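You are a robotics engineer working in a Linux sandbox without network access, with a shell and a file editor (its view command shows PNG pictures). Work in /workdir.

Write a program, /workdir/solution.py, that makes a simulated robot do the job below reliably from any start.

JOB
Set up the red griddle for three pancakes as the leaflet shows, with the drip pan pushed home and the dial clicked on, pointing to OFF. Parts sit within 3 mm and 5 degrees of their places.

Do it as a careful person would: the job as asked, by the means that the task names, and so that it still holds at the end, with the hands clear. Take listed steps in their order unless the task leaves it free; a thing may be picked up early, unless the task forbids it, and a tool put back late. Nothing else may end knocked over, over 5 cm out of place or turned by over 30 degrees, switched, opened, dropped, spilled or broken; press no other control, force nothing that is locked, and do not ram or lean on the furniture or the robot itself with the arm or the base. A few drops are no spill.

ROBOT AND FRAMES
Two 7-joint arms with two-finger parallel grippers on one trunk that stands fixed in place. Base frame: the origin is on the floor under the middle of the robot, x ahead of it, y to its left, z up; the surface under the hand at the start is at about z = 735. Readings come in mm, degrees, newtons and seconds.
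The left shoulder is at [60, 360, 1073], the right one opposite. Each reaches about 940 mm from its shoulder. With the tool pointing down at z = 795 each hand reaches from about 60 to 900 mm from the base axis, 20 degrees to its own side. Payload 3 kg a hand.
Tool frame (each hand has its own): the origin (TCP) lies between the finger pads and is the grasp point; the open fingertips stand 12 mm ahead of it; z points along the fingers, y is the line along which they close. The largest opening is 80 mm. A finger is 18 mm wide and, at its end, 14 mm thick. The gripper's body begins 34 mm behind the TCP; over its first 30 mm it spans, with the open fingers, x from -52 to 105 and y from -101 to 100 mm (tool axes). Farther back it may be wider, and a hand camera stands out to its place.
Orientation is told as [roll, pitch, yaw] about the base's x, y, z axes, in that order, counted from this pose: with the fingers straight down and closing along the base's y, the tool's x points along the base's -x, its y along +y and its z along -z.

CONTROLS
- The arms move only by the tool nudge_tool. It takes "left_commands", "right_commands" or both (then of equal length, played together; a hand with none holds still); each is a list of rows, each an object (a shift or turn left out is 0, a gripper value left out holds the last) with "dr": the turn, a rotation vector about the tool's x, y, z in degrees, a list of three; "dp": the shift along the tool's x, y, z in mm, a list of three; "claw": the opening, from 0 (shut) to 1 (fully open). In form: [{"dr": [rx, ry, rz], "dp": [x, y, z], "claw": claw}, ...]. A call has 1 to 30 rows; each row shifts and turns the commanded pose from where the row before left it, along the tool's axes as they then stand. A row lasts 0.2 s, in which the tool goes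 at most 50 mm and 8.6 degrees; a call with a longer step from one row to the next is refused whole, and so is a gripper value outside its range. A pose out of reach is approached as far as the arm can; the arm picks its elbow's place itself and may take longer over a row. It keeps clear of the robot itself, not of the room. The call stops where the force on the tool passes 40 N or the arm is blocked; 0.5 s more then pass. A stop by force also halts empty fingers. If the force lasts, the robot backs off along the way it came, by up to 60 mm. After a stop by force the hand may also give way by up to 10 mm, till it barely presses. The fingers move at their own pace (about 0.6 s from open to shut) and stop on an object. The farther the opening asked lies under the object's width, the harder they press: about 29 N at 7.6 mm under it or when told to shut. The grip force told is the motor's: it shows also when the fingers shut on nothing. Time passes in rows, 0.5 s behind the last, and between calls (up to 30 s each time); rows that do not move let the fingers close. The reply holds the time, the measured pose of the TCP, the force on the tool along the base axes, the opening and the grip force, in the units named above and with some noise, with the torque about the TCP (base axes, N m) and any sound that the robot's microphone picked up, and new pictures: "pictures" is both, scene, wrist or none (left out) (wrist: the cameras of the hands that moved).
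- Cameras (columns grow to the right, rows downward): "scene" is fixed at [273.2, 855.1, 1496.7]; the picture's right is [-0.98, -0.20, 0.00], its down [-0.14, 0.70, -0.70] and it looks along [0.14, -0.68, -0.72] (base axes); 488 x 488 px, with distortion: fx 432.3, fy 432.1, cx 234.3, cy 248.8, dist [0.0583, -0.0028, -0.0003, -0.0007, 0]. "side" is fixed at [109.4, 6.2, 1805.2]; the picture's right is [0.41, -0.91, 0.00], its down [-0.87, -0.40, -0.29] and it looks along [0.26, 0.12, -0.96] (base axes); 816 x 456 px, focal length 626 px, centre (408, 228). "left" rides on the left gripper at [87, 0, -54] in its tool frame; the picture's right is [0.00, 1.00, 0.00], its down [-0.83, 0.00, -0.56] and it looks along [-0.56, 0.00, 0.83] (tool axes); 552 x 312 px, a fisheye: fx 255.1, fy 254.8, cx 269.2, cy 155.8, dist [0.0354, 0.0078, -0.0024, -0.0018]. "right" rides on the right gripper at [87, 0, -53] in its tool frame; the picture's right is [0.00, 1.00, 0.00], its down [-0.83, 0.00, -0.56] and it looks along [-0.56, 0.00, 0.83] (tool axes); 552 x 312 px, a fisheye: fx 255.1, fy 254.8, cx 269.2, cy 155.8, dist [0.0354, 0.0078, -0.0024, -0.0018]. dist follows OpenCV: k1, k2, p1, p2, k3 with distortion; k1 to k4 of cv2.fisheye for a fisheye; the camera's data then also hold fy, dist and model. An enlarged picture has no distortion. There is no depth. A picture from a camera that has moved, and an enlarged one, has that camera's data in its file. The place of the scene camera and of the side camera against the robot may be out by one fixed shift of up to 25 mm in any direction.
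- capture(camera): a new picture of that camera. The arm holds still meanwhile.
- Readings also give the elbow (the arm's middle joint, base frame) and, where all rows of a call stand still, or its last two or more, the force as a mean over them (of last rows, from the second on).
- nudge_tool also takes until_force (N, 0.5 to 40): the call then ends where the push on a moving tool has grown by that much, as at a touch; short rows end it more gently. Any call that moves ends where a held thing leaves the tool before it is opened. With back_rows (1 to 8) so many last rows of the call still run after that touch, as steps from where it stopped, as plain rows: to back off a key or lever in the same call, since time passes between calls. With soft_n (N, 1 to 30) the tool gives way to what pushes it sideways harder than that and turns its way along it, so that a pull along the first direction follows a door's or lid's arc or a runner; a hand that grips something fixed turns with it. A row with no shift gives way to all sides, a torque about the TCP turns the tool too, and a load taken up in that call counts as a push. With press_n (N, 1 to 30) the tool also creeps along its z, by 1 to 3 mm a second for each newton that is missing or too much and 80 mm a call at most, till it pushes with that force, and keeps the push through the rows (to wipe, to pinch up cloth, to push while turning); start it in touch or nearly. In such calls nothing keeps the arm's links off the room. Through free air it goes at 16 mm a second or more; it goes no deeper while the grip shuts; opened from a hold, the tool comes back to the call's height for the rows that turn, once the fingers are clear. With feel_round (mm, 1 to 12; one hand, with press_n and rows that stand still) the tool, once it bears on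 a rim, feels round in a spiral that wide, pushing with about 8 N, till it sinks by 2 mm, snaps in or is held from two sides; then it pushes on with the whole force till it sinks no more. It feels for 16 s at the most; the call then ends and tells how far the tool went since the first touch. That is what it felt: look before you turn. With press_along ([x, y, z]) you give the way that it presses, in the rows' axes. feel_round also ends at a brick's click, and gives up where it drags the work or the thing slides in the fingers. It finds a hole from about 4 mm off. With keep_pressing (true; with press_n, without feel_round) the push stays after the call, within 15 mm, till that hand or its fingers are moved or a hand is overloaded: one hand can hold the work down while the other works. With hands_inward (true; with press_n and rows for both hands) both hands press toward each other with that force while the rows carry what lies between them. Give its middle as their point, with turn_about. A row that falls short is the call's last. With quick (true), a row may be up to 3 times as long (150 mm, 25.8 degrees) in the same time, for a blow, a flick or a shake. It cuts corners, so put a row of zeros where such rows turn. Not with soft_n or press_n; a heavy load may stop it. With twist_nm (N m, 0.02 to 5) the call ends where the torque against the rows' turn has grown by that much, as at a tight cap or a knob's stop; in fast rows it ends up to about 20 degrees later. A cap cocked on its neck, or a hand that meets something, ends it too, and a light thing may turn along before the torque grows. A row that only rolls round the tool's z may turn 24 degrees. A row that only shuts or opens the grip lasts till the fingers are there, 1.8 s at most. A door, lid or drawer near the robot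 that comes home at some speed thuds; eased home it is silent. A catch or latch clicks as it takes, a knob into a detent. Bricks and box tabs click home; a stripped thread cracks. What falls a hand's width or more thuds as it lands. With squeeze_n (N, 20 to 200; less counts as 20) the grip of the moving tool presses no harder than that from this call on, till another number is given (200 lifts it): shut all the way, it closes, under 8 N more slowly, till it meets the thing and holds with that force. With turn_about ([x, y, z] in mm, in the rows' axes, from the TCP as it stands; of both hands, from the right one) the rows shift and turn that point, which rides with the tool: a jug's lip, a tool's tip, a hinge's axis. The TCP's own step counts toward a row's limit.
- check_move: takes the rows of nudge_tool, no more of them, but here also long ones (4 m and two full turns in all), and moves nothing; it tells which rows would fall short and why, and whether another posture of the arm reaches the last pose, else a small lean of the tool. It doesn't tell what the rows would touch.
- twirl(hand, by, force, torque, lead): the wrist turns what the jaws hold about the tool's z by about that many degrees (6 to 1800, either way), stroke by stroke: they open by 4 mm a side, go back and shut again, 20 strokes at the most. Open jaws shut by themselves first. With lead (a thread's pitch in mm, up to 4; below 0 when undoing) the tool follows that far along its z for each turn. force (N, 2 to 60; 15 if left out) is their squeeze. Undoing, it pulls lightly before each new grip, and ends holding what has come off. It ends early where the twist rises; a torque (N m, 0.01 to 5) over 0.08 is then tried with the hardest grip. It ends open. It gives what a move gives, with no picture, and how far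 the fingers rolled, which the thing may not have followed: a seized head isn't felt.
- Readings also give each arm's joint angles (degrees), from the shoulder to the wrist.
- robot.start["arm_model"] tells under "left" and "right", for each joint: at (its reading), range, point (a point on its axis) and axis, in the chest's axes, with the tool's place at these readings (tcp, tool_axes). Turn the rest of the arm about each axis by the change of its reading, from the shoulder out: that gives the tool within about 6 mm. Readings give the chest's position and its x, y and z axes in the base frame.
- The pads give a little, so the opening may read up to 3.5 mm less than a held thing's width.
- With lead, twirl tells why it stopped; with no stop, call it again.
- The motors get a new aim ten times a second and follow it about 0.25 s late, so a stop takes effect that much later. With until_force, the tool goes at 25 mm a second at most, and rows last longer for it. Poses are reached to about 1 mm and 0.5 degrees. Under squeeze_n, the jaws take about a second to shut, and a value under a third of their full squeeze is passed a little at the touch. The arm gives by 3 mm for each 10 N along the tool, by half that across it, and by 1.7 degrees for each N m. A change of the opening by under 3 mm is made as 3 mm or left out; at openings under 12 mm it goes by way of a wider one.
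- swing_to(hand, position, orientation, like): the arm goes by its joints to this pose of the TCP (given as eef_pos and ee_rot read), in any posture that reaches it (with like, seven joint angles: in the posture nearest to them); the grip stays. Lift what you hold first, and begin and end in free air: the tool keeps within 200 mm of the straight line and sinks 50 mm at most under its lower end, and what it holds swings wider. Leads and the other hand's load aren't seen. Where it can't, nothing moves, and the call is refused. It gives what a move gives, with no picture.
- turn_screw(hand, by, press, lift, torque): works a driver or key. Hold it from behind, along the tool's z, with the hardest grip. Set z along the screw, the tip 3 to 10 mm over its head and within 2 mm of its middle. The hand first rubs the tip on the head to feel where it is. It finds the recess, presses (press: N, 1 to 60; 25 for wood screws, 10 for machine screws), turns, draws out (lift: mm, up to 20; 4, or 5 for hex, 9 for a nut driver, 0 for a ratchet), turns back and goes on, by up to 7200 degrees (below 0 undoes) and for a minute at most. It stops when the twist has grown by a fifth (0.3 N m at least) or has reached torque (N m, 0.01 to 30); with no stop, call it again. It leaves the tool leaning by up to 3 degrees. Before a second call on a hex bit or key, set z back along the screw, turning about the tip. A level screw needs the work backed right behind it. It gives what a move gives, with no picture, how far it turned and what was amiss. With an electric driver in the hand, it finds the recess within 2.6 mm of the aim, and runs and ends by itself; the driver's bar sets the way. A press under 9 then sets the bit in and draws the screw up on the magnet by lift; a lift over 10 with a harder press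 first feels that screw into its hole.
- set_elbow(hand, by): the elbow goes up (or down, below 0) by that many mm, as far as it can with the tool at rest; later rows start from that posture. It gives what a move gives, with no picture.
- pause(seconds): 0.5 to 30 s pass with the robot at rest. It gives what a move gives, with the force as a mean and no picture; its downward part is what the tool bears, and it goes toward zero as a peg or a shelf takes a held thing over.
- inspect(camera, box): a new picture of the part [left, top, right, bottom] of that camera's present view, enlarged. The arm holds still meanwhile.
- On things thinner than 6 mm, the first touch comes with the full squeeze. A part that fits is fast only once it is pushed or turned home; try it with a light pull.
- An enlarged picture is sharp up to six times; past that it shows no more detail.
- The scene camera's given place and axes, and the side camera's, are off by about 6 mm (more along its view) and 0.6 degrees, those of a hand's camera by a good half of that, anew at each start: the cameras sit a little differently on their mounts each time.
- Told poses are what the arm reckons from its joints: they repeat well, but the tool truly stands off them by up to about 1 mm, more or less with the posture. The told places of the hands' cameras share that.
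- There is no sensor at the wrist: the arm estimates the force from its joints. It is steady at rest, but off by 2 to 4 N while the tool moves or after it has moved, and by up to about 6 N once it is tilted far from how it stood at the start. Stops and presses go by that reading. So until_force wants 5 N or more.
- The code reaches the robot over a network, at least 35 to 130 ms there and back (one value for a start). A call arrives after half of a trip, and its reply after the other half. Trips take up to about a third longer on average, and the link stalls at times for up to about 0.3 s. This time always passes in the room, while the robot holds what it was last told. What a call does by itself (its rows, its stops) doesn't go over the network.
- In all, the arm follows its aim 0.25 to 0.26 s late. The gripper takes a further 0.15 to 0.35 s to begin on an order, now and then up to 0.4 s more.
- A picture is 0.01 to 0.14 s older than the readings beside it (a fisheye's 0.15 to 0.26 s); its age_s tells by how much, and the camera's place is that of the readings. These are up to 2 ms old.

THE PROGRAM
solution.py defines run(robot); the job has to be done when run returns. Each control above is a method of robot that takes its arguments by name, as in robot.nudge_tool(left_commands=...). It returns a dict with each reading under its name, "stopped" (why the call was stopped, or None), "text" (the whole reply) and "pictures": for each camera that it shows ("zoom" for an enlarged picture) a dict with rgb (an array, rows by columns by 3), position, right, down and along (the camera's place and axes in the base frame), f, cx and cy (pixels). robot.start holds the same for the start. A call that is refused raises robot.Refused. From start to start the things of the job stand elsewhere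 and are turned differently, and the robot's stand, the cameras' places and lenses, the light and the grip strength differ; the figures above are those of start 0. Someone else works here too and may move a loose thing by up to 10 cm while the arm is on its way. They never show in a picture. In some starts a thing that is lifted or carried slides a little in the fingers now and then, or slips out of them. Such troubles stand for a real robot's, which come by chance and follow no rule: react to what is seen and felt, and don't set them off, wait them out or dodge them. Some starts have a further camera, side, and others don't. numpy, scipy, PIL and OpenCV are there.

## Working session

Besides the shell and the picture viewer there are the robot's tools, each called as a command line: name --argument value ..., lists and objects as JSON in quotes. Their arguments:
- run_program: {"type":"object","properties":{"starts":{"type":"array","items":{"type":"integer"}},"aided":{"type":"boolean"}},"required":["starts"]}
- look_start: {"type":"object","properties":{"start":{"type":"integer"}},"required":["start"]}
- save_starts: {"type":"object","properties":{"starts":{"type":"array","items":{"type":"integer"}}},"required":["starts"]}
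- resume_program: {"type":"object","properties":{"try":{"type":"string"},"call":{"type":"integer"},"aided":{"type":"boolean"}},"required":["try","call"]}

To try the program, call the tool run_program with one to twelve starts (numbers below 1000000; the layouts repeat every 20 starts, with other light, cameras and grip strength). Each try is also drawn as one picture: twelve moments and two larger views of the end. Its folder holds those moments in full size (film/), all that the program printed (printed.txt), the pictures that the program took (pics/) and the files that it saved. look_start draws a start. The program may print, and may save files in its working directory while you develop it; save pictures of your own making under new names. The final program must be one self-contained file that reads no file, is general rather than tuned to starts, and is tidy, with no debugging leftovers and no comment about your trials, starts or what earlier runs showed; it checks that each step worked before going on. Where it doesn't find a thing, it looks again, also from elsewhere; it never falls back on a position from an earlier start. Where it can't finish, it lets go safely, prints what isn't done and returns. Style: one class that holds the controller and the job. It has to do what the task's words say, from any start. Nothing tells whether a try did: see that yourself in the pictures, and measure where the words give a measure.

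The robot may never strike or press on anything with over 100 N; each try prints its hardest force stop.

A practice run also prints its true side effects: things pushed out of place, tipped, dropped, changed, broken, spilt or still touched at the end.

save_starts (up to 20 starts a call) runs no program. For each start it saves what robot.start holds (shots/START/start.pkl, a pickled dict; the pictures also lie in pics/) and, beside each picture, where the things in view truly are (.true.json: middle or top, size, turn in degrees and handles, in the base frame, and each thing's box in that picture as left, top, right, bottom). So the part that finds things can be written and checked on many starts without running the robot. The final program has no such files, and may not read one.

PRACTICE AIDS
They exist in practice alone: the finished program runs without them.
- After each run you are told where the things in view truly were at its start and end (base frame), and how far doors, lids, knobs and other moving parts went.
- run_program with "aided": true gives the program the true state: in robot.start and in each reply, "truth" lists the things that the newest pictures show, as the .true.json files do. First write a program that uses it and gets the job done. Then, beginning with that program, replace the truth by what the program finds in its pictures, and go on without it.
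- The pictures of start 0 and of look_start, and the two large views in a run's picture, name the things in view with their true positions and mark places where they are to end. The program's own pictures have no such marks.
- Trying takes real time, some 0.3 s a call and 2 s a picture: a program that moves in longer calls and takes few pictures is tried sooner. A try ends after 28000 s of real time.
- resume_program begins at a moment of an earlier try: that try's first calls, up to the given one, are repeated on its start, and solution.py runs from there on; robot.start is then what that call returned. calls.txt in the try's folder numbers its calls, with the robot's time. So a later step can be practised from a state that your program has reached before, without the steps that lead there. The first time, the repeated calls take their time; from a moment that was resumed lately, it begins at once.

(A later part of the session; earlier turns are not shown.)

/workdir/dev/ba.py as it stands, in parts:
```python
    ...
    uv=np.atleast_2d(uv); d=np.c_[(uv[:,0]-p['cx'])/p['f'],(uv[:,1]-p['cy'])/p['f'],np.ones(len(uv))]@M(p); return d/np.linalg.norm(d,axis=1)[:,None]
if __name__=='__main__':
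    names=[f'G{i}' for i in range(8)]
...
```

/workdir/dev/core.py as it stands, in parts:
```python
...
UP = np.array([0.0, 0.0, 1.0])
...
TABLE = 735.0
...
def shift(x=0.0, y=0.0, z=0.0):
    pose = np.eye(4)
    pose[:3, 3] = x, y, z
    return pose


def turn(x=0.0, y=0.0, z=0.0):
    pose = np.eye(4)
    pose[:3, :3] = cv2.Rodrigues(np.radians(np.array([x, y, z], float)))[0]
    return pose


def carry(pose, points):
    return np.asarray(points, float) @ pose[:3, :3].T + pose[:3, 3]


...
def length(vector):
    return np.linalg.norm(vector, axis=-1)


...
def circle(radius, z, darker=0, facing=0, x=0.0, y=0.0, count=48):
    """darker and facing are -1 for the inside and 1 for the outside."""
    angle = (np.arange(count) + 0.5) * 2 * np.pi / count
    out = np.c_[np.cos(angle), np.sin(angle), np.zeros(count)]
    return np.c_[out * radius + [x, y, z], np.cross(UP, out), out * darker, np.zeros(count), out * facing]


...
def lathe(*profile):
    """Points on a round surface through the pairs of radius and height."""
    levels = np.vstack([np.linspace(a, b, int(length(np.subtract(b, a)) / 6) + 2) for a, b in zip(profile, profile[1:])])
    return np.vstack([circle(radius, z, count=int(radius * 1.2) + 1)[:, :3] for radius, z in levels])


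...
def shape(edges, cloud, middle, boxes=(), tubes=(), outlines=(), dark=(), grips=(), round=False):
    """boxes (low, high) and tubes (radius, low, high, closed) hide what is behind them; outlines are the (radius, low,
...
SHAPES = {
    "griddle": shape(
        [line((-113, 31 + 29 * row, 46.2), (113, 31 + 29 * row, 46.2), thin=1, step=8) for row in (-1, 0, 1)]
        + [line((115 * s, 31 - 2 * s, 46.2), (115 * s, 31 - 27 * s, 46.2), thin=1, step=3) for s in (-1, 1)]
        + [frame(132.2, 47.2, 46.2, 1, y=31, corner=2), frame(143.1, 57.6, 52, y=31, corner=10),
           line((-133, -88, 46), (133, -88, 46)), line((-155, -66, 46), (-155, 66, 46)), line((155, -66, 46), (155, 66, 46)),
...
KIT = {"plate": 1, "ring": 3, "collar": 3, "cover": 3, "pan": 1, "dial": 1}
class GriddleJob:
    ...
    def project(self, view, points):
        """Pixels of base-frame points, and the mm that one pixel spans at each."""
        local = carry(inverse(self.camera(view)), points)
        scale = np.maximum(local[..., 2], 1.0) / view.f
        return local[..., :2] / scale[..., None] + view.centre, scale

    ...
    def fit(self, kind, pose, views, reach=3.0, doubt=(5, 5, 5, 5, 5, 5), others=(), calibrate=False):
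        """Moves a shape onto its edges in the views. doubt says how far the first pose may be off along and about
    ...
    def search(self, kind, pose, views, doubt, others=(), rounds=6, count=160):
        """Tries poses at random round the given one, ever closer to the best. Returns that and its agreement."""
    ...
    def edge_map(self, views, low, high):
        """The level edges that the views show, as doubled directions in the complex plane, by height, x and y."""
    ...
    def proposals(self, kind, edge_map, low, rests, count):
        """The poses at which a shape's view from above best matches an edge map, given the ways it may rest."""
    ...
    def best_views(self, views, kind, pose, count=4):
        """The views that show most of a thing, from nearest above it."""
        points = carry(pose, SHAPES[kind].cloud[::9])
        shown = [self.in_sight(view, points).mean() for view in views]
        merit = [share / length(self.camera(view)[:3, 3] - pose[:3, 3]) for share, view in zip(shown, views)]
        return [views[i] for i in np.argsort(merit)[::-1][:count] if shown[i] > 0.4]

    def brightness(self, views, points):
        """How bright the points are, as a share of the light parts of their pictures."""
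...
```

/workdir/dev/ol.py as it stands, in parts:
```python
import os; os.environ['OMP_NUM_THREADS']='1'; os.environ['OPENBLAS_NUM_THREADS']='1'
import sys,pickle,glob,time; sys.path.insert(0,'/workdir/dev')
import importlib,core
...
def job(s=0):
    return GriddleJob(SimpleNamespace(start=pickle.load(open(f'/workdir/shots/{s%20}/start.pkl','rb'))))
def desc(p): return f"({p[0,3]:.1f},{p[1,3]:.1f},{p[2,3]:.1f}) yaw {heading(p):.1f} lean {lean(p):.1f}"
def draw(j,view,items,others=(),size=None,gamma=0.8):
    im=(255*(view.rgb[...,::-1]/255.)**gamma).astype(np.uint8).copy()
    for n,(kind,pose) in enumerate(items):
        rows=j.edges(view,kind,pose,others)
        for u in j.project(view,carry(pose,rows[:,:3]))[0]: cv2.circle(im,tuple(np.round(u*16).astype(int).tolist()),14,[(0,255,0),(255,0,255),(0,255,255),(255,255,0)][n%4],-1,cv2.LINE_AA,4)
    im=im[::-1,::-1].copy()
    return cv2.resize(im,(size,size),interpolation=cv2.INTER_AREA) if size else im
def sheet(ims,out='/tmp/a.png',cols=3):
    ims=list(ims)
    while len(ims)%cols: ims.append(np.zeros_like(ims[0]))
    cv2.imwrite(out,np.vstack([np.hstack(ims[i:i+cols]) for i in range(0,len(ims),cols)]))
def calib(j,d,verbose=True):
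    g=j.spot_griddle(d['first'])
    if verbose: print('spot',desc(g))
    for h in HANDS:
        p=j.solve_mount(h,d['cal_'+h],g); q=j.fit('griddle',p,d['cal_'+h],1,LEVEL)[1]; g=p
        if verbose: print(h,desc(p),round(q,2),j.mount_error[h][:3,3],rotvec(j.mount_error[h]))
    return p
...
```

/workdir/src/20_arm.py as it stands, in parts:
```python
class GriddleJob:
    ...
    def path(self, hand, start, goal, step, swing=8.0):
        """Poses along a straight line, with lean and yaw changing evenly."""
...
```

run_program --starts '[24,25,26,27,28,29,30,33]' --aided true

```text
start 24: the program ran to its end; ended at 62 s after 45 calls; force stops 0; side effects: none; picture: runs/009_start24/film.png
truly, at the start (base frame, mm): red griddle middle [562.0, 135.0, 765.0], turned -90.0 degrees; griddle plate middle [599.0, 582.0, 757.0], turned -172.0 degrees; pancake ring middle [404.0, 386.0, 763.0], turned 125.0 degrees; paper collar middle [390.0, -174.0, 769.0], turned -89.0 degrees; steam cover middle [324.0, -269.0, 787.0], turned 28.0 degrees; pancake ring middle [401.0, 285.0, 759.0], turned -122.0 degrees; paper collar middle [498.0, -175.0, 769.0], turned -89.0 degrees; steam cover middle [456.0, -278.0, 788.0], turned -20.0 degrees; pancake ring middle [523.0, 365.0, 763.0], turned 50.0 degrees; paper collar middle [606.0, -170.0, 769.0], turned -89.0 degrees; steam cover middle [612.0, -270.0, 788.0], turned -89.0 degrees; drip pan middle [375.0, -38.0, 752.0], turned -163.0 degrees; heat dial middle [583.0, -94.0, 752.0], turned -19.0 degrees; beater whisk middle [735.0, -411.0, 819.0], turned -90.0 degrees; wooden crank knob middle [610.0, -490.0, 753.0], turned -90.0 degrees; whisk rack middle [735.0, -445.0, 800.0], turned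 -90.0 degrees
truly, at the end (base frame, mm): red griddle middle [562.0, 135.0, 765.0], turned -90.0 degrees; griddle plate middle [599.0, 582.0, 757.0], turned -172.0 degrees; pancake ring middle [404.0, 386.0, 763.0], turned 125.0 degrees; paper collar middle [390.0, -174.0, 769.0], turned -89.0 degrees; steam cover middle [324.0, -269.0, 787.0], turned 28.0 degrees; pancake ring middle [401.0, 285.0, 759.0], turned -122.0 degrees; paper collar middle [498.0, -175.0, 769.0], turned -89.0 degrees; steam cover middle [456.0, -278.0, 788.0], turned -20.0 degrees; pancake ring middle [523.0, 365.0, 763.0], turned 50.0 degrees; paper collar middle [606.0, -170.0, 769.0], turned -89.0 degrees; steam cover middle [612.0, -270.0, 788.0], turned -89.0 degrees; drip pan middle [375.0, -38.0, 752.0], turned -163.0 degrees; heat dial middle [583.0, -94.0, 752.0], turned -19.0 degrees; beater jar middle [635.0, -595.0, 791.0], turned -90.0 degrees; white prep board middle [495.0, 443.0, 739.0], turned -90.0 degrees; brass pinion middle [603.0, -705.0, 743.0], turned -90.0 degrees

start 25: the program ran to its end; ended at 62 s after 45 calls; force stops 0; side effects: none; picture: runs/009_start25/film.png
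truly, at the start (base frame, mm): red griddle middle [557.0, 232.0, 765.0], turned -91.0 degrees; griddle plate middle [438.0, 656.0, 758.0], turned 21.0 degrees; pancake ring middle [399.0, 367.0, 755.0], turned -68.0 degrees; paper collar middle [388.0, -74.0, 769.0], turned -91.0 degrees; steam cover middle [382.0, -174.0, 788.0], turned -91.0 degrees; pancake ring middle [403.0, 477.0, 763.0], turned -78.0 degrees; paper collar middle [476.0, -96.0, 769.0], turned -2.0 degrees; steam cover middle [487.0, -197.0, 788.0], turned -26.0 degrees; pancake ring middle [600.0, 475.0, 763.0], turned -90.0 degrees; paper collar middle [620.0, -93.0, 769.0], turned 88.0 degrees; steam cover middle [608.0, -186.0, 788.0], turned 10.0 degrees; drip pan middle [401.0, 51.0, 753.0], turned 2.0 degrees; heat dial middle [478.0, 23.0, 752.0], turned -124.0 degrees; white prep board middle [496.0, -90.0, 739.0], turned -91.0 degrees; leaflet middle [813.0, 266.0, 868.0], turned -95.0 degrees; beater whisk middle [735.0, -311.0, 819.0], turned -90.0 degrees
truly, at the end (base frame, mm): red griddle middle [557.0, 232.0, 765.0], turned -91.0 degrees; griddle plate middle [438.0, 656.0, 758.0], turned 21.0 degrees; pancake ring middle [399.0, 367.0, 755.0], turned -68.0 degrees; paper collar middle [388.0, -74.0, 769.0], turned -91.0 degrees; steam cover middle [382.0, -174.0, 788.0], turned -91.0 degrees; pancake ring middle [403.0, 477.0, 763.0], turned -78.0 degrees; paper collar middle [476.0, -96.0, 769.0], turned -2.0 degrees; steam cover middle [487.0, -197.0, 788.0], turned -26.0 degrees; pancake ring middle [600.0, 475.0, 763.0], turned -90.0 degrees; paper collar middle [620.0, -93.0, 769.0], turned 88.0 degrees; steam cover middle [608.0, -186.0, 788.0], turned 10.0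 degrees; drip pan middle [401.0, 51.0, 753.0], turned 2.0 degrees; heat dial middle [478.0, 23.0, 752.0], turned -124.0 degrees; white prep board middle [495.0, 543.0, 739.0], turned -90.0 degrees; brass pinion middle [603.0, -605.0, 743.0], turned -90.0 degrees; brass pinion middle [603.0, -661.0, 743.0], turned -90.0 degrees

start 26: the program ran to its end; ended at 58 s after 45 calls; force stops 0; side effects: none; picture: runs/009_start26/film.png
truly, at the start (base frame, mm): red griddle middle [491.0, 170.0, 765.0], turned -88.0 degrees; griddle plate middle [502.0, 569.0, 758.0], turned 178.0 degrees; pancake ring middle [325.0, 354.0, 762.0], turned 79.0 degrees; paper collar middle [358.0, -130.0, 769.0], turned -157.0 degrees; steam cover middle [316.0, -278.0, 786.0], turned 102.0 degrees; pancake ring middle [448.0, 427.0, 763.0], turned 20.0 degrees; paper collar middle [472.0, -134.0, 769.0], turned -176.0 degrees; steam cover middle [449.0, -222.0, 788.0], turned -90.0 degrees; pancake ring middle [562.0, 390.0, 763.0], turned -62.0 degrees; paper collar middle [606.0, -96.0, 769.0], turned -62.0 degrees; steam cover middle [587.0, -203.0, 788.0], turned -113.0 degrees; drip pan middle [331.0, -15.0, 754.0], turned -160.0 degrees; heat dial middle [410.0, -32.0, 752.0], turned -83.0 degrees; beater whisk middle [685.0, -361.0, 819.0], turned -90.0 degrees; whisk rack middle [685.0, -395.0, 800.0], turned -90.0 degrees; beater whisk middle [685.0, -429.0, 819.0], turned -90.0 degrees
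truly, at the end (base frame, mm): red griddle middle [491.0, 170.0, 765.0], turned -88.0 degrees; griddle plate middle [502.0, 569.0, 758.0], turned 178.0 degrees; pancake ring middle [325.0, 354.0, 762.0], turned 79.0 degrees; paper collar middle [358.0, -130.0, 769.0], turned -157.0 degrees; steam cover middle [316.0, -278.0, 786.0], turned 102.0 degrees; pancake ring middle [448.0, 427.0, 763.0], turned 20.0 degrees; paper collar middle [472.0, -134.0, 769.0], turned -176.0 degrees; steam cover middle [449.0, -222.0, 788.0], turned -90.0 degrees; pancake ring middle [562.0, 390.0, 763.0], turned -62.0 degrees; paper collar middle [606.0, -96.0, 769.0], turned -62.0 degrees; steam cover middle [587.0, -203.0, 788.0], turned -113.0 degrees; drip pan middle [331.0, -15.0, 754.0], turned -160.0 degrees; heat dial middle [410.0, -32.0, 752.0], turned -83.0 degrees; beater jar middle [585.0, -545.0, 791.0], turned -90.0 degrees; white prep board middle [447.0, 487.0, 739.0], turned -92.0 degrees; brass pinion middle [553.0, -655.0, 743.0], turned -90.0 degrees

start 27: the program ran to its end; ended at 62 s after 45 calls; force stops 0; side effects: none; picture: runs/009_start27/film.png
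truly, at the start (base frame, mm): red griddle middle [504.0, 282.0, 765.0], turned -95.0 degrees; griddle plate middle [489.0, 676.0, 758.0], turned 0.0 degrees; pancake ring middle [332.0, 475.0, 763.0], turned 113.0 degrees; paper collar middle [337.0, -29.0, 769.0], turned -90.0 degrees; steam cover middle [333.0, -129.0, 788.0], turned -90.0 degrees; pancake ring middle [448.0, 557.0, 763.0], turned -93.0 degrees; paper collar middle [445.0, -32.0, 769.0], turned -90.0 degrees; steam cover middle [445.0, -129.0, 788.0], turned -90.0 degrees; pancake ring middle [591.0, 550.0, 763.0], turned 5.0 degrees; paper collar middle [553.0, -29.0, 769.0], turned -90.0 degrees; steam cover middle [568.0, -189.0, 786.0], turned 26.0 degrees; drip pan middle [388.0, 53.0, 754.0], turned -90.0 degrees; heat dial middle [321.0, 151.0, 744.0], turned 70.0 degrees; beater whisk middle [685.0, -261.0, 819.0], turned -90.0 degrees; whisk rack middle [685.0, -295.0, 800.0], turned -90.0 degrees; beater whisk middle [685.0, -329.0, 819.0], turned -90.0 degrees
truly, at the end (base frame, mm): red griddle middle [504.0, 282.0, 765.0], turned -95.0 degrees; griddle plate middle [489.0, 676.0, 758.0], turned 0.0 degrees; pancake ring middle [332.0, 475.0, 763.0], turned 113.0 degrees; paper collar middle [337.0, -29.0, 769.0], turned -90.0 degrees; steam cover middle [333.0, -129.0, 788.0], turned -90.0 degrees; pancake ring middle [448.0, 557.0, 763.0], turned -93.0 degrees; paper collar middle [445.0, -32.0, 769.0], turned -90.0 degrees; steam cover middle [445.0, -129.0, 788.0], turned -90.0 degrees; pancake ring middle [591.0, 550.0, 763.0], turned 5.0 degrees; paper collar middle [553.0, -29.0, 769.0], turned -90.0 degrees; steam cover middle [568.0, -189.0, 786.0], turned 26.0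 degrees; drip pan middle [388.0, 53.0, 754.0], turned -90.0 degrees; heat dial middle [321.0, 151.0, 744.0], turned 70.0 degrees; white prep board middle [445.0, 593.0, 739.0], turned -90.0 degrees; brass pinion middle [553.0, -611.0, 743.0], turned -90.0 degrees; thumb nut middle [553.0, -672.0, 743.0], turned -90.0 degrees

start 28: the program ran to its end; ended at 60 s after 45 calls; force stops 0; side effects: none; picture: runs/009_start28/film.png
truly, at the start (base frame, mm): red griddle middle [508.0, 224.0, 765.0], turned -90.0 degrees; griddle plate middle [445.0, 655.0, 758.0], turned -94.0 degrees; pancake ring middle [341.0, 389.0, 760.0], turned 114.0 degrees; paper collar middle [321.0, -57.0, 769.0], turned -127.0 degrees; steam cover middle [333.0, -179.0, 788.0], turned -90.0 degrees; pancake ring middle [467.0, 441.0, 763.0], turned 43.0 degrees; paper collar middle [529.0, 18.0, 769.0], turned -96.0 degrees; steam cover middle [439.0, -162.0, 788.0], turned 12.0 degrees; pancake ring middle [579.0, 517.0, 763.0], turned -12.0 degrees; paper collar middle [553.0, -79.0, 769.0], turned -90.0 degrees; steam cover middle [557.0, -179.0, 788.0], turned -90.0 degrees; drip pan middle [325.0, 109.0, 746.0], turned -34.0 degrees; heat dial middle [442.0, -8.0, 752.0], turned 174.0 degrees; beater whisk middle [685.0, -311.0, 819.0], turned -90.0 degrees; beater whisk middle [685.0, -379.0, 819.0], turned -90.0 degrees; whisk rack middle [685.0, -345.0, 800.0], turned -90.0 degrees
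truly, at the end (base frame, mm): red griddle middle [508.0, 224.0, 765.0], turned -90.0 degrees; griddle plate middle [445.0, 655.0, 758.0], turned -94.0 degrees; pancake ring middle [341.0, 389.0, 760.0], turned 114.0 degrees; paper collar middle [321.0, -57.0, 769.0], turned -127.0 degrees; steam cover middle [333.0, -179.0, 788.0], turned -90.0 degrees; pancake ring middle [467.0, 441.0, 763.0], turned 43.0 degrees; paper collar middle [529.0, 18.0, 769.0], turned -96.0 degrees; steam cover middle [439.0, -162.0, 788.0], turned 12.0 degrees; pancake ring middle [579.0, 517.0, 763.0], turned -12.0 degrees; paper collar middle [553.0, -79.0, 769.0], turned -90.0 degrees; steam cover middle [557.0, -179.0, 788.0], turned -90.0 degrees; drip pan middle [325.0, 109.0, 746.0], turned -34.0 degrees; heat dial middle [442.0, -8.0, 752.0], turned 174.0 degrees; white prep board middle [445.0, 543.0, 739.0], turned -90.0 degrees; brass pinion middle [553.0, -605.0, 743.0], turned -90.0 degrees; brass pinion middle [553.0, -661.0, 743.0], turned -90.0 degrees

start 29: the program ran to its end; ended at 65 s after 45 calls; force stops 0; side effects: none; picture: runs/009_start29/film.png
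truly, at the start (base frame, mm): red griddle middle [529.0, 163.0, 765.0], turned -90.0 degrees; griddle plate middle [430.0, 583.0, 758.0], turned -3.0 degrees; pancake ring middle [364.0, 297.0, 755.0], turned 39.0 degrees; paper collar middle [363.0, -119.0, 769.0], turned -27.0 degrees; steam cover middle [314.0, -234.0, 788.0], turned -68.0 degrees; pancake ring middle [467.0, 454.0, 763.0], turned 92.0 degrees; paper collar middle [443.0, -130.0, 769.0], turned -91.0 degrees; steam cover middle [441.0, -227.0, 788.0], turned -91.0 degrees; pancake ring middle [550.0, 425.0, 763.0], turned -90.0 degrees; paper collar middle [620.0, -124.0, 767.0], turned -23.0 degrees; steam cover middle [570.0, -239.0, 788.0], turned 44.0 degrees; drip pan middle [325.0, 51.0, 746.0], turned -157.0 degrees; heat dial middle [404.0, -49.0, 752.0], turned -102.0 degrees; beater whisk middle [685.0, -361.0, 819.0], turned -90.0 degrees; white prep board middle [442.0, -141.0, 739.0], turned -91.0 degrees; whisk rack middle [685.0, -395.0, 800.0], turned -90.0 degrees
truly, at the end (base frame, mm): red griddle middle [529.0, 163.0, 765.0], turned -90.0 degrees; griddle plate middle [430.0, 583.0, 758.0], turned -3.0 degrees; pancake ring middle [364.0, 297.0, 755.0], turned 39.0 degrees; paper collar middle [363.0, -119.0, 769.0], turned -27.0 degrees; steam cover middle [314.0, -234.0, 788.0], turned -68.0 degrees; pancake ring middle [467.0, 454.0, 763.0], turned 92.0 degrees; paper collar middle [443.0, -130.0, 769.0], turned -91.0 degrees; steam cover middle [441.0, -227.0, 788.0], turned -91.0 degrees; pancake ring middle [550.0, 425.0, 763.0], turned -90.0 degrees; paper collar middle [620.0, -124.0, 767.0], turned -23.0 degrees; steam cover middle [570.0, -239.0, 788.0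], turned 44.0 degrees; drip pan middle [325.0, 51.0, 746.0], turned -157.0 degrees; heat dial middle [404.0, -49.0, 752.0], turned -102.0 degrees; beater jar middle [585.0, -545.0, 791.0], turned -90.0 degrees; white prep board middle [445.0, 493.0, 739.0], turned -90.0 degrees; brass pinion middle [553.0, -655.0, 743.0], turned -90.0 degrees

start 30: the program ran to its end; ended at 63 s after 45 calls; force stops 0; side effects: none; picture: runs/009_start30/film.png
truly, at the start (base frame, mm): red griddle middle [587.0, 123.0, 765.0], turned -95.0 degrees; griddle plate middle [553.0, 555.0, 758.0], turned -164.0 degrees; pancake ring middle [423.0, 321.0, 763.0], turned 133.0 degrees; paper collar middle [532.0, -101.0, 769.0], turned 78.0 degrees; steam cover middle [398.0, -308.0, 786.0], turned 18.0 degrees; pancake ring middle [545.0, 371.0, 763.0], turned -90.0 degrees; paper collar middle [551.0, -176.0, 769.0], turned -90.0 degrees; steam cover middle [551.0, -273.0, 788.0], turned -90.0 degrees; pancake ring middle [648.0, 340.0, 763.0], turned 94.0 degrees; paper collar middle [697.0, -157.0, 769.0], turned -32.0 degrees; steam cover middle [653.0, -330.0, 786.0], turned 83.0 degrees; drip pan middle [432.0, -83.0, 754.0], turned -180.0 degrees; heat dial middle [621.0, -91.0, 752.0], turned -65.0 degrees; white prep board middle [551.0, -187.0, 739.0], turned -90.0 degrees; beater whisk middle [785.0, -411.0, 819.0], turned -90.0 degrees; wooden crank knob middle [660.0, -490.0, 753.0], turned -90.0 degrees
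truly, at the end (base frame, mm): red griddle middle [587.0, 123.0, 765.0], turned -95.0 degrees; griddle plate middle [553.0, 555.0, 758.0], turned -164.0 degrees; pancake ring middle [423.0, 321.0, 763.0], turned 133.0 degrees; paper collar middle [532.0, -101.0, 769.0], turned 78.0 degrees; steam cover middle [398.0, -308.0, 786.0], turned 18.0 degrees; pancake ring middle [545.0, 371.0, 763.0], turned -90.0 degrees; paper collar middle [551.0, -176.0, 769.0], turned -90.0 degrees; steam cover middle [551.0, -273.0, 788.0], turned -90.0 degrees; pancake ring middle [648.0, 340.0, 763.0], turned 94.0 degrees; paper collar middle [697.0, -157.0, 769.0], turned -32.0 degrees; steam cover middle [653.0, -330.0, 786.0], turned 83.0 degrees; drip pan middle [432.0, -83.0, 754.0], turned -180.0 degrees; heat dial middle [621.0, -91.0, 752.0], turned -65.0 degrees; white prep board middle [545.0, 443.0, 739.0], turned -90.0 degrees; beater jar middle [685.0, -595.0, 791.0], turned -90.0 degrees

start 33: the program ran to its end; ended at 59 s after 45 calls; force stops 0; side effects: none; picture: runs/009_start33/film.png
truly, at the start (base frame, mm): red griddle middle [611.0, 81.0, 765.0], turned -83.0 degrees; griddle plate middle [472.0, 510.0, 758.0], turned -97.0 degrees; pancake ring middle [428.0, 238.0, 759.0], turned 80.0 degrees; paper collar middle [465.0, -246.0, 769.0], turned 173.0 degrees; steam cover middle [433.0, -329.0, 788.0], turned -90.0 degrees; pancake ring middle [545.0, 321.0, 763.0], turned -90.0 degrees; paper collar middle [580.0, -214.0, 769.0], turned -87.0 degrees; steam cover middle [545.0, -329.0, 788.0], turned -90.0 degrees; pancake ring middle [663.0, 405.0, 763.0], turned -122.0 degrees; paper collar middle [694.0, -181.0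, 769.0], turned 96.0 degrees; steam cover middle [657.0, -329.0, 788.0], turned -90.0 degrees; drip pan middle [430.0, -140.0, 754.0], turned -87.0 degrees; heat dial middle [556.0, -138.0, 752.0], turned -134.0 degrees; leaflet middle [856.0, 141.0, 868.0], turned -83.0 degrees; white prep board middle [545.0, -243.0, 739.0], turned -90.0 degrees; wooden crank knob middle [660.0, -540.0, 753.0], turned -90.0 degrees
truly, at the end (base frame, mm): red griddle middle [611.0, 81.0, 765.0], turned -83.0 degrees; griddle plate middle [472.0, 510.0, 758.0], turned -97.0 degrees; pancake ring middle [428.0, 238.0, 759.0], turned 80.0 degrees; paper collar middle [465.0, -246.0, 769.0], turned 173.0 degrees; steam cover middle [433.0, -329.0, 788.0], turned -90.0 degrees; pancake ring middle [545.0, 321.0, 763.0], turned -90.0 degrees; paper collar middle [580.0, -214.0, 769.0], turned -87.0 degrees; steam cover middle [545.0, -329.0, 788.0], turned -90.0 degrees; pancake ring middle [663.0, 405.0, 763.0], turned -122.0 degrees; paper collar middle [694.0, -181.0, 769.0], turned 96.0 degrees; steam cover middle [657.0, -329.0, 788.0], turned -90.0 degrees; drip pan middle [430.0, -140.0, 754.0], turned -87.0 degrees; heat dial middle [556.0, -138.0, 752.0], turned -134.0 degrees; beater jar middle [685.0, -645.0, 791.0], turned -90.0 degrees
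```

```bash
cd /workdir
cat runs/009_start27/log.txt | cut -c1-120
cat > dev/det.py <<'EOF'
import sys; sys.path.insert(0,'/workdir/dev')
from ol import *
NAMES={'plate':'griddle plate','ring':'pancake ring','collar':'paper collar','cover':'steam cover','pan':'drip pan','dial':'heat dial'}
def load(s):
    j=job(s); d=pickle.load(open(glob.glob(f'/workdir/runs/00[59]_start{s}/survey.pkl')[0],'rb')); return j,d
if __name__=='__main__':
  for s in map(int,sys.argv[1:]):
    j,d=load(s); g=calib(j,d,False); tg=[t for t in d['seen'] if t['name']=='red griddle'][0]
    print(s,desc(g),tg['centre'],tg['yaw'])
    V=d['sur_left']+d['sur_right']; low=g[:2,3]+(-310,-560); high=g[:2,3]+(220,560)
    E=j.edge_map(V,low,high)
    for kind,n in KIT.items():
        t=time.time(); m=SHAPES[kind]
        rests=[shift(z=z)@turn(z=y) for z in ((1,7) if m.round else (6,)) for y in ([0] if m.round else np.arange(0,360,{'plate':4,'pan':10,'dial':20}[kind]))]
        if m.round: rests+=[shift(z=6)@turn(z=y)@turn(x=11) for y in range(0,360,45)]
        P=j.proposals(kind,E,low,rests,2*n+4); t1=time.time()-t; o=[]
        for p in P:
            vs=j.best_views(V,kind,p); db=(3,3,3,5,5,4) if kind!='plate' else (3,3,3,2,2,2)
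            q,sc=j.search(kind,p,vs,db); q,sh=j.fit(kind,q,vs,2,db)
            c=carry(q,m.bounds[0].mean(0)); e=min([length(c-t['centre']) for t in d['seen'] if t['name']==NAMES[kind]])
            z=carry(q,m.cloud)[:,2].min()-TABLE
            if e<6 or sh>0.35: o.append(f"{'*' if e<6 else ' '}{e:.0f}:{sh:.2f}z{z:.0f}v{len(vs)}"+(f"b{j.brightness(vs,carry(q,m.dark)):.2f}" if len(m.dark) else ''))
        print('  ',kind,' '.join(o))
EOF
(python3 dev/det.py 0 2 24 26 28 30 > /tmp/d1.txt 2>&1 & python3 dev/det.py 1 3 25 27 29 33 > /tmp/d2.txt 2>&1; wait); cat /tmp/d1.txt /tmp/d2.txt
```

```text
left None [ 524.  149. 1109.] 0 0.0 [10.0, 6.4, 11.5, 102.5, 7.5, 93.9, 21.0]
left None [ 502.  285. 1013.] -105 0.0 [9.0, -11.8, 7.9, 142.1, -28.2, 53.7, -70.7]
left None [ 473.  336. 1005.] -60 0.0 [4.1, -15.2, 1.9, 144.8, -8.5, 56.1, -48.9]
left None [ 504.  285. 1012.] 0 0.0 [3.0, 1.7, 5.2, 122.9, 3.1, 79.6, 6.9]
left None [ 474.  236. 1006.] 60 0.0 [3.6, -13.7, 10.0, 143.5, 14.2, 53.3, 64.7]
left None [ 543.  420. 1041.] 0 0.0 [-3.7, 3.6, -2.5, 116.1, -2.0, 80.8, -5.7]
left None [ 429.  434. 1041.] 0 0.0 [-5.0, -8.9, -3.8, 131.1, -4.9, 87.5, -7.2]
left None [ 444.  594. 1042.] 0 0.0 [-13.1, 1.7, -12.6, 118.9, -12.5, 87.3, -22.2]
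left None [ 557.  579. 1041.] 0 0.0 [-11.5, 12.3, -10.4, 104.9, -5.4, 81.8, -20.3]
left None [ 572.  739. 1041.] 0 0.0 [-21.7, 29.1, -14.8, 81.3, -4.4, 87.1, -34.9]
left None [ 457.  753. 1041.] 0 0.0 [-22.0, 18.4, -18.4, 98.4, -13.3, 87.4, -37.3]
right None [388. 285. 984.] 0 0.0 [38.9, 39.4, 34.0, 81.4, -28.9, 64.7, 78.9]
right None [422. 205. 983.] 45 0.0 [19.8, 30.8, 44.0, 100.0, -27.8, 54.5, 29.3]
right None [474. 176. 983.] 75 0.0 [9.4, 35.2, 50.6, 98.0, -29.9, 55.9, -5.4]
right None [533. 176. 984.] 105 0.0 [8.6, 44.9, 52.6, 85.1, -33.1, 63.7, -39.5]
right None [ 518.  141. 1042.] 0 0.45 [19.4, 41.3, 37.1, 69.1, -7.7, 89.4, 52.5]
right None [ 403.  156. 1041.] 0 0.0 [14.7, 33.1, 44.5, 86.9, 2.7, 85.2, 57.2]
right None [ 390.   -4. 1042.] 0 0.0 [-3.9, 6.9, 45.0, 115.7, 15.0, 83.1, 36.8]
right None [ 504.  -17. 1042.] 0 0.0 [-4.4, 17.8, 42.6, 103.2, 0.4, 79.6, 38.4]
right None [ 489. -178. 1042.] 0 0.0 [-16.0, -1.2, 36.1, 121.7, 7.6, 78.5, 17.2]
right None [ 375. -163. 1042.] 0 0.0 [-12.0, -14.5, 35.5, 133.9, 18.6, 87.3, 14.8]
0 (505.9,176.5,735.1) yaw -89.6 lean 0.0 [506.0, 177.0, 765.0] -89.0
   plate *1:0.88z7v4b0.41  9:0.56z6v4b0.43  86:0.58z7v4b0.43  86:0.54z7v4b0.48
   ring *1:0.72z7v4 *1:0.68z-2v4 *1:0.62z7v4  448:0.40z14v4 *2:0.70z3v4 *4:0.61z2v4 *2:0.63z3v4 *3:0.67z2v4 *3:0.52z3v4 *4:0.60z1v4
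   collar *1:0.90z8v4  365:0.64z-2v4  425:0.68z-5v4 *1:0.84z8v4 *1:0.73z-2v4  426:0.72z-6v4 *1:0.90z8v4  365:0.65z-3v4  238:0.63z-11v4 *1:0.90z8v4
   cover  719:0.39z-6v4b0.44 *1:0.67z9v4b0.41  744:0.37z-3v4b0.81  710:0.38z-8v4b0.40
   pan *2:0.70z2v4b0.30  24:0.46z1v4b0.95  18:0.45z-8v4b0.89  17:0.39z-1v4b0.64
   dial *1:0.65z6v4b0.38  380:0.35z7v4b0.42  103:0.36z8v4b0.30  399:0.37z13v3b0.42
2 (593.6,228.7,735.0) yaw -91.1 lean 0.0 [594.0, 228.0, 765.0] -91.0
   plate *3:0.76z6v4b0.41  11:0.59z6v4b0.42  88:0.49z4v4b0.43  84:0.58z6v4b0.41  88:0.36z3v4b0.46  85:0.43z6v4b0.43
   ring *2:0.70z7v4 *1:0.65z7v4 *1:0.69z7v4  522:0.44z9v4  529:0.45z8v4 *3:0.68z5v4 *2:0.66z7v4  523:0.39z7v4 *4:0.66z4v4 *4:0.60z2v4
   collar *1:0.89z7v4 *1:0.88z8v4 *1:0.83z7v4  527:0.72z-6v4  526:0.60z-3v4  553:0.61z-0v4 *1:0.88z8v4 *1:0.89z8v4 *1:0.89z8v4 *1:0.89z7v4
   cover *3:0.69z6v4b0.32 *2:0.68z7v4b0.41  832:0.35z-0v4b0.47  858:0.38z4v4b0.82  842:0.39z-2v4b0.40  857:0.49z-3v4b0.86
   pan *3:0.74z4v4b0.32  20:0.45z2v4b0.89  16:0.45z-7v4b0.80  21:0.43z1v4b0.73
   dial *2:0.72z8v4b0.35 *2:0.53z8v4b1.09 *1:0.54z7v4b1.08  164:0.36z7v4b0.32
24 (562.5,134.7,735.1) yaw -90.2 lean 0.0 [562.0, 135.0, 765.0] -90.0
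   plate *2:0.85z0v4b0.40 *5:0.36z3v4b0.40  86:0.57z1v4b0.44  84:0.45z1v4b0.46
   ring *2:0.65z5v4  470:0.37z11v4 *3:0.61z4v4  457:0.41z8v4  500:0.51z12v4 *2:0.64z-2v4 *4:0.61z1v4 *3:0.61z3v4 *6:0.59z-1v4 *2:0.65z5v4
   collar *0:0.93z8v4 *1:0.93z8v4 *0:0.93z8v4  539:0.71z-4v4  559:0.63z-1v4  459:0.68z-9v4 *1:0.93z8v4 *1:0.93z8v4 *1:0.92z8v4 *0:0.94z8v4
   cover *1:0.85z8v4b0.46 *1:0.75z7v4b0.34  850:0.36z-4v4b0.41
   pan *5:0.79z-2v4b0.33  24:0.59z5v4b0.90  18:0.45z-2v4b0.62
   dial *2:0.73z6v4b0.41 *1:0.51z6v4b1.13  241:0.37z3v3b0.32  239:0.36z5v3b0.31  238:0.37z5v3b0.32
26 (489.6,171.4,734.8) yaw -88.6 lean 0.0 [491.0, 170.0, 765.0] -88.0
   plate *2:0.83z5v4b0.42  10:0.59z5v4b0.43  84:0.47z-1v4b0.46  86:0.56z5v4b0.45  86:0.39z5v4b0.46
   ring *3:0.59z5v4  483:0.46z8v4  509:0.46z10v4 *1:0.57z7v4 *4:0.57z1v4 *3:0.62z2v4 *4:0.61z2v4  483:0.45z5v4  509:0.42z9v4 *3:0.59z4v4
   collar *2:0.85z7v4 *2:0.88z7v4 *2:0.85z6v4  548:0.65z-5v4  487:0.70z-5v4 *3:0.73z4v4 *2:0.84z6v4 *2:0.88z7v4 *2:0.84z6v4 *3:0.72z5v4
   cover *3:0.65z5v4b0.38 *2:0.75z5v4b0.42  783:0.37z-3v4b0.46
   pan *2:0.70z5v4b0.32  23:0.46z6v4b0.85  16:0.45z1v4b0.77  16:0.44z1v4b0.93
   dial *1:0.67z6v4b0.45 *1:0.46z7v4b1.11  110:0.39z9v4b0.32 *4:0.40z8v4b1.08 *2:0.47z6v4b1.10
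28 (507.9,223.4,735.0) yaw -90.4 lean 0.0 [508.0, 224.0, 765.0] -90.0
   plate *1:0.73z7v4b0.38  10:0.56z6v4b0.40  86:0.55z6v4b0.39  86:0.45z6v4b0.41  87:0.35z5v4b0.43
   ring *1:0.62z7v4 *1:0.67z7v4  445:0.47z9v4 *2:0.64z0v4  515:0.51z10v4 *2:0.66z6v4 *3:0.58z2v4 *3:0.58z3v4 *3:0.58z3v4  418:0.50z9v4
   collar *1:0.93z8v4 *1:0.90z8v4 *1:0.82z8v4  425:0.56z-2v4  501:0.66z-6v4  416:0.55z-3v4 *1:0.90z8v4 *1:0.93z9v4 *1:0.92z8v4  501:0.65z-6v4
   cover *1:0.67z7v4b0.36 *2:0.65z7v4b0.28 *1:0.76z8v4b0.42  734:0.36z-4v4b0.42
   pan *2:0.65z-1v4b0.29  24:0.46z-2v4b0.75  369:0.38z4v4b1.05  13:0.41z-1v4b0.58
   dial *2:0.70z7v4b0.32  160:0.38z3v4b0.30 *2:0.50z6v4b1.10
30 (586.2,122.6,735.1) yaw -95.9 lean 0.0 [587.0, 123.0, 765.0] -95.0
   plate *1:0.80z7v4b0.40  9:0.61z7v4b0.42  85:0.53z5v4b0.44  86:0.51z7v4b0.41  86:0.42z7v4b0.43
   ring *1:0.64z7v4 *4:0.58z1v4 *1:0.68z7v4  514:0.46z10v4  436:0.48z10v4 *3:0.65z2v4 *4:0.59z0v4 *6:0.53z-2v4 *3:0.65z2v4 *2:0.67z3v4
   collar *1:0.73z7v4 *1:0.79z7v4  455:0.72z-4v4  471:0.65z-2v4 *3:0.68z6v4  436:0.65z-3v4  455:0.73z-5v4 *1:0.68z7v4  470:0.64z-4v4 *1:0.79z6v4
   cover *2:0.64z8v4b0.41
   pan *2:0.76z5v4b0.34  23:0.46z4v4b0.88  22:0.38z-1v4b0.80  16:0.41z-3v4b0.85
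   dial *2:0.59z6v4b0.53 *2:0.43z6v4b1.18
1 (550.5,225.0,734.9) yaw -90.3 lean 0.0 [551.0, 225.0, 765.0] -90.0
   plate *2:0.77z4v4b0.40  9:0.56z6v4b0.41  87:0.55z6v4b0.41  84:0.44z5v4b0.45  87:0.40z6v4b0.42
   ring  443:0.50z8v4  465:0.41z9v4 *1:0.62z7v4 *1:0.59z-1v4 *2:0.59z6v4  443:0.46z8v4  463:0.39z7v4  443:0.52z8v4  464:0.38z9v4  464:0.46z8v4
   collar *2:0.91z6v4 *2:0.87z6v4 *2:0.87z6v4 *2:0.91z6v4 *2:0.92z6v4 *2:0.87z6v4 *2:0.92z6v4 *2:0.87z6v4  568:0.57z-2v4  492:0.64z-3v4
   cover *2:0.63z6v4b0.34 *3:0.71z5v3b0.44 *1:0.68z7v4b0.28 *5:0.58z3v4b0.34
   pan *3:0.68z-2v4b0.31  14:0.45z2v4b0.72  25:0.36z-11v4b0.71  13:0.48z-1v4b0.66
   dial *1:0.64z6v4b0.56  76:0.35z7v4b0.31 *2:0.48z5v4b1.11 *2:0.50z5v4b1.07
3 (518.2,164.9,734.9) yaw -95.1 lean 0.0 [518.0, 165.0, 765.0] -95.0
   plate *1:0.85z5v4b0.43  10:0.62z6v4b0.44  86:0.50z5v4b0.47  86:0.60z6v3b0.47  87:0.35z5v4b0.50  86:0.42z5v4b0.47
   ring  492:0.40z8v4 *3:0.64z3v4 *2:0.65z7v4  474:0.39z6v4 *4:0.56z0v4 *3:0.62z2v4 *4:0.63z1v4  492:0.40z8v4 *3:0.60z3v4
   collar *2:0.89z6v4 *3:0.81z5v4 *2:0.56z-2v4  430:0.75z-5v4 *2:0.89z6v4 *2:0.89z6v4  359:0.64z-2v4 *2:0.89z6v4 *2:0.79z5v4  430:0.74z-5v4
   cover *2:0.69z5v4b0.40  870:0.36z4v4b0.85  813:0.37z-5v4b0.42  875:0.35z-2v4b0.85  843:0.40z-3v4b0.44
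   pan *3:0.77z4v4b0.34  24:0.47z2v3b0.79  16:0.35z-4v4b0.91
   dial *3:0.67z5v4b0.69  160:0.36z7v4b0.32  160:0.36z5v4b0.31 *3:0.50z4v4b1.11 *1:0.43z6v4b1.12
25 (555.0,232.2,735.0) yaw -91.4 lean 0.0 [557.0, 232.0, 765.0] -91.0
   plate *0:0.83z8v4b0.35  10:0.62z7v4b0.37  86:0.57z8v4b0.39  86:0.42z6v4b0.40  86:0.52z7v4b0.36
   ring *1:0.68z6v4 *3:0.66z3v4 *1:0.70z0v4 *2:0.64z3v4 *4:0.57z1v4  469:0.53z10v4  441:0.46z11v4 *3:0.59z3v4 *3:0.64z2v4 *2:0.57z-3v4
   collar *1:0.89z8v4 *1:0.92z9v4  568:0.73z-5v4  550:0.63z0v4 *2:0.86z8v4  569:0.71z-4v4  442:0.64z-9v4  550:0.60z-1v4  550:0.61z-0v4 *1:0.89z8v4
   cover *1:0.75z8v4b0.41 *2:0.70z7v4b0.30 *2:0.71z8v4b0.33  824:0.43z-9v4b0.36  794:0.38z-2v3b0.36  874:0.38z-3v4b0.36  871:0.42z-4v4b0.42
   pan *1:0.83z1v4b0.35  17:0.41z-3v4b0.63  27:0.43z3v4b0.82  13:0.45z-4v4b0.57
   dial *0:0.65z7v4b0.27  77:0.38z9v4b0.32 *2:0.45z6v4b1.12  77:0.39z9v4b0.32  310:0.39z12v3b0.39 *1:0.45z6v4b1.12
27 (505.4,280.9,735.0) yaw -95.6 lean 0.0 [504.0, 282.0, 765.0] -95.0
   plate *0:0.84z7v4b0.40  9:0.57z8v4b0.42  86:0.55z5v4b0.41  86:0.51z6v4b0.46
   ring *1:0.71z7v4 *1:0.66z7v4  504:0.52z9v4  521:0.45z13v4 *2:0.66z6v4  554:0.53z12v4 *2:0.64z3v4 *2:0.70z5v4 *2:0.69z4v4 *4:0.54z1v4
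   collar *1:0.89z7v4 *2:0.87z8v4 *2:0.90z8v4  590:0.67z-2v4  580:0.70z-3v4  504:0.61z-4v4 *1:0.89z7v4 *2:0.92z8v4 *1:0.89z7v4 *2:0.88z8v4
   cover *1:0.80z9v4b0.32 *1:0.71z8v4b0.38  801:0.36z0v4b0.41  800:0.39z-7v4b0.42  813:0.36z-2v4b0.66
   pan *2:0.62z3v4b0.29  23:0.40z-1v4b0.88  16:0.43z-1v4b0.74  18:0.40z-4v4b0.75
   dial *2:0.73z0v4b0.51 *2:0.60z0v4b1.06 *2:0.60z1v4b1.06  102:0.36z6v4b0.29
29 (528.8,162.9,735.0) yaw -89.7 lean 0.0 [529.0, 163.0, 765.0] -90.0
   plate *2:0.71z4v4b0.39  11:0.55z6v4b0.41  85:0.42z3v4b0.47  86:0.50z3v4b0.39
   ring *2:0.63z7v4 *3:0.65z-1v4 *3:0.64z3v4  433:0.45z10v4  417:0.52z8v4 *4:0.63z2v4 *4:0.55z2v4 *2:0.64z5v4 *4:0.57z1v4 *1:0.62z-3v4
   collar *1:0.94z7v4 *1:0.86z7v4  552:0.64z-4v4  580:0.62z-3v4 *1:0.86z7v4 *1:0.86z7v4 *1:0.92z7v4 *1:0.85z7v4 *1:0.93z7v4  414:0.58z-10v4
   cover *2:0.75z7v4b0.45 *2:0.69z7v4b0.35 *1:0.68z7v3b0.26  800:0.40z-8v4b0.40  814:0.36z7v4b0.36  815:0.36z-9v4b0.25
   pan *2:0.74z-2v4b0.27  24:0.51z-7v4b0.61  18:0.43z-7v4b0.60  21:0.38z-6v4b0.75
   dial *2:0.71z6v4b0.26 *2:0.49z6v4b1.12 *2:0.49z6v4b1.11 *2:0.52z6v4b1.13
33 (610.2,81.5,734.9) yaw -83.8 lean 0.0 [611.0, 81.0, 765.0] -83.0
   plate *1:0.75z7v4b0.36  10:0.56z7v4b0.39  86:0.48z5v4b0.39  86:0.55z6v4b0.37  86:0.40z6v4b0.40
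   ring *3:0.67z5v4  473:0.41z10v4 *3:0.60z5v4  482:0.41z7v4  494:0.45z9v4  474:0.36z7v4 *4:0.62z0v4 *3:0.68z3v4 *2:0.63z-2v4 *3:0.69z3v4
   collar *2:0.76z8v4 *2:0.72z6v4 *2:0.77z7v4  525:0.69z-4v4  587:0.66z-7v4 *2:0.77z7v4 *2:0.77z7v4 *2:0.76z8v4  475:0.64z-5v4 *3:0.73z6v4
   cover *4:0.70z7v4b0.33 *3:0.69z5v4b0.41 *3:0.67z6v3b0.30
   pan *4:0.66z2v3b0.33  18:0.48z-2v4b0.76  24:0.43z3v4b0.91  16:0.44z3v4b0.82  408:0.39z5v4b0.99
   dial *2:0.58z7v4b0.60 *2:0.43z6v4b1.14 *2:0.43z6v4b1.13 *2:0.45z6v4b1.12 *2:0.44z6v4b1.14
```

```bash
cd /workdir && cat > /tmp/c.py <<'EOF'
import sys; sys.path.insert(0,'/workdir/dev')
from det import *
ims=[]
for s in (0,26,30):
    j,d=load(s); g=calib(j,d,False); V=d['sur_left']+d['sur_right']
    for t in d['seen']:
        if t['name']=='steam cover' and t['tilt']:
            best=None
            for y in range(0,360,20):
                p=shift(*t['centre'])@turn(z=y)@turn(x=t['tilt'])@shift(z=-45)
                vs=j.best_views(V,'cover',p); q,sc=j.search('cover',p,vs,(2,2,2,3,3,1)); q,sh=j.fit('cover',q,vs,2,(2,2,2,3,3,1))
                if best is None or sh>best[0]: best=(sh,sc,q,vs)
            sh,sc,q,vs=best; print(s,t['centre'],t['tilt'],round(sh,2),round(sc,2),desc(q),len(vs))
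            for v in vs[:2]:
                im=draw(j,v,[('cover',q)])[::-1,::-1]; u=j.project(v,carry(q,(0,0,50)))[0].astype(int); im=np.pad(im,((130,130),(130,130),(0,0)))
                ims.append(im[u[1]:u[1]+260,u[0]:u[0]+260])
sheet(ims,cols=4); print(V[0].rgb.shape)
EOF
python3 /tmp/c.py
```

```text
0 [268.0, -147.0, 786.0] 11 0.62 0.48 (273.6,-148.1,742.3) yaw -161.4 lean 9.3 3
0 [440.0, -288.0, 786.0] 10 0.63 0.57 (439.9,-282.8,741.5) yaw -0.3 lean 8.8 4
26 [316.0, -278.0, 786.0] 9 0.63 0.54 (317.2,-270.3,739.8) yaw -60.2 lean 8.8 3
30 [398.0, -308.0, 786.0] 9 0.57 0.56 (403.5,-304.0,741.3) yaw -59.6 lean 8.6 4
30 [653.0, -330.0, 786.0] 11 0.63 0.58 (655.4,-323.4,742.8) yaw 0.1 lean 10.5 3
(552, 552, 3)
```

View /tmp/a.png

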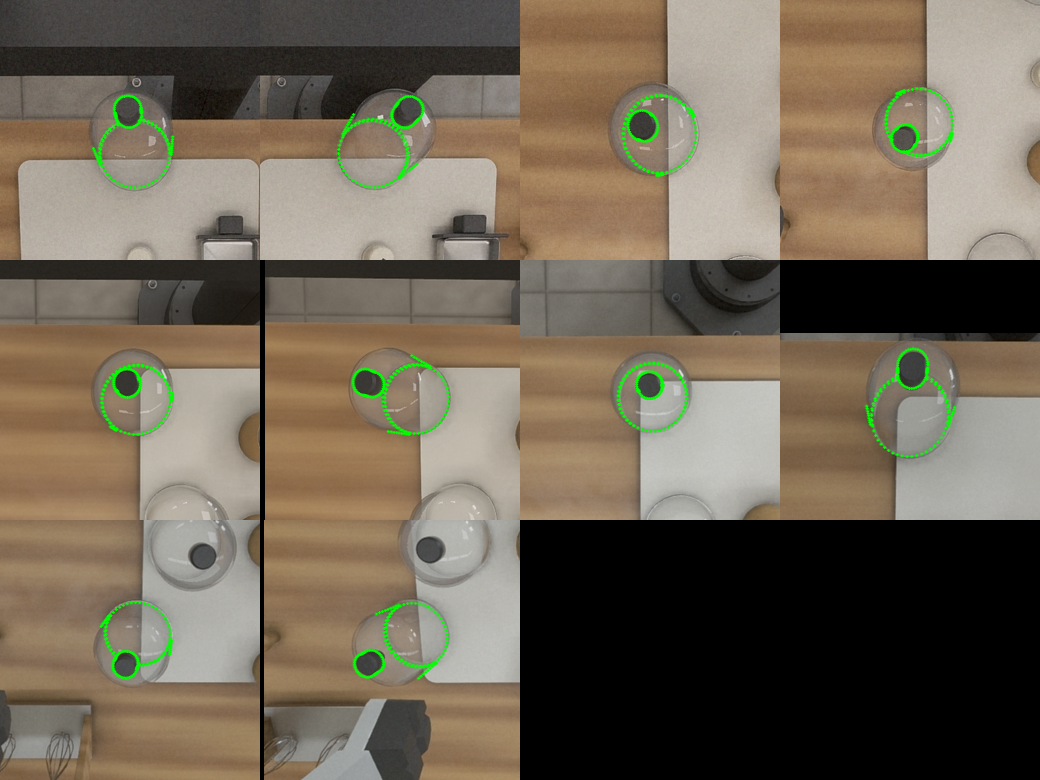

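```bash
cd /workdir && cat > /tmp/c.py <<'EOF'
import sys; sys.path.insert(0,'/workdir/dev')
from det import *
core.SHAPES['knob']=shape([circle(11,88.4,count=40),circle(11,82,count=24)],[lathe((11,71),(11,90))],84)
SHAPES['cover'].middle=84*UP
for s in map(int,sys.argv[1:]):
    j,d=load(s); g=calib(j,d,False); V=d['sur_left']+d['sur_right']
    low=g[:2,3]+(-310,-560); high=g[:2,3]+(220,560); E=j.edge_map(V,low,high); m=SHAPES['cover']; o=[]
    for p in j.proposals('knob',E,low,[shift(z=1),shift(z=7)],10):
        vs=j.best_views(V,'cover',p); db=(3,3,3,7,7,1)
        q,sc=j.search('cover',p,vs,db); q,sh=j.fit('cover',q,vs,2,db)
        c=carry(q,m.bounds[0].mean(0)); e=min([length(c-t['centre']) for t in d['seen'] if t['name']==NAMES['cover']])
        z=carry(q,m.cloud)[:,2].min()-TABLE
        o.append(f"{'*' if e<6 else ' '}{e:.0f}:{sh:.2f}z{z:.0f}b{j.brightness(vs,carry(q,m.dark)):.2f}" if sh>0.3 or e<20 else '-')
    print(s,' '.join(o))
EOF
(python3 /tmp/c.py 0 2 24 26 28 30 > /tmp/d1.txt 2>&1 & python3 /tmp/c.py 1 3 25 27 29 33 > /tmp/d2.txt 2>&1; wait); cat /tmp/d1.txt /tmp/d2.txt
```

```text
0 *1:0.60z-1b0.27 *1:0.68z8b0.42 *1:0.57z-1b0.31 - - - - - - -
2 *3:0.69z6b0.32 *2:0.63z-1b0.29 *3:0.67z6b0.41  361:0.39z-4b0.40 -  390:0.46z-12b0.42 - - - -
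24 *1:0.75z7b0.34 *1:0.83z8b0.46 *1:0.67z-1b0.26  376:0.36z2b0.41 - - -  236:0.37z-7b0.63 - -
26 *3:0.65z5b0.38 *2:0.61z0b0.25 *2:0.73z5b0.42 - - - - - - -
28 *1:0.67z7b0.36 *2:0.64z7b0.28 *1:0.76z8b0.42  284:0.31z-3b0.39  312:0.31z-3b0.39 - - - - -
30 *3:0.59z-1b0.31 *3:0.62z2b0.37 *2:0.63z8b0.41  487:0.32z4b0.39  498:0.32z2b0.39 - - - - -
1 *2:0.70z5b0.34 *1:0.67z7b0.28 *2:0.71z5b0.44 -  413:0.33z4b0.40  443:0.44z4b0.38 - - - -
3 *2:0.67z5b0.39 *2:0.55z-3b0.26 *2:0.65z-3b0.37 -  391:0.31z-1b0.36 - - - - -
25 *2:0.71z8b0.33 *1:0.68z8b0.30 *2:0.74z7b0.41 - -  401:0.32z-7b0.52 - - - -
27 *1:0.79z9b0.32 *4:0.64z8b0.38 *2:0.69z-0b0.37 - -  421:0.35z-7b0.44 - - - -
29 *2:0.69z7b0.35 *2:0.73z7b0.45 *1:0.69z7b0.26  459:0.32z-6b0.32 - -  362:0.33z4b0.38  548:0.32z-1b0.59 -  277:0.38z-3b0.50
33 *3:0.70z5b0.41 *4:0.71z7b0.34 *3:0.67z6b0.30 - - - -  197:0.32z-6b0.57 - -
```

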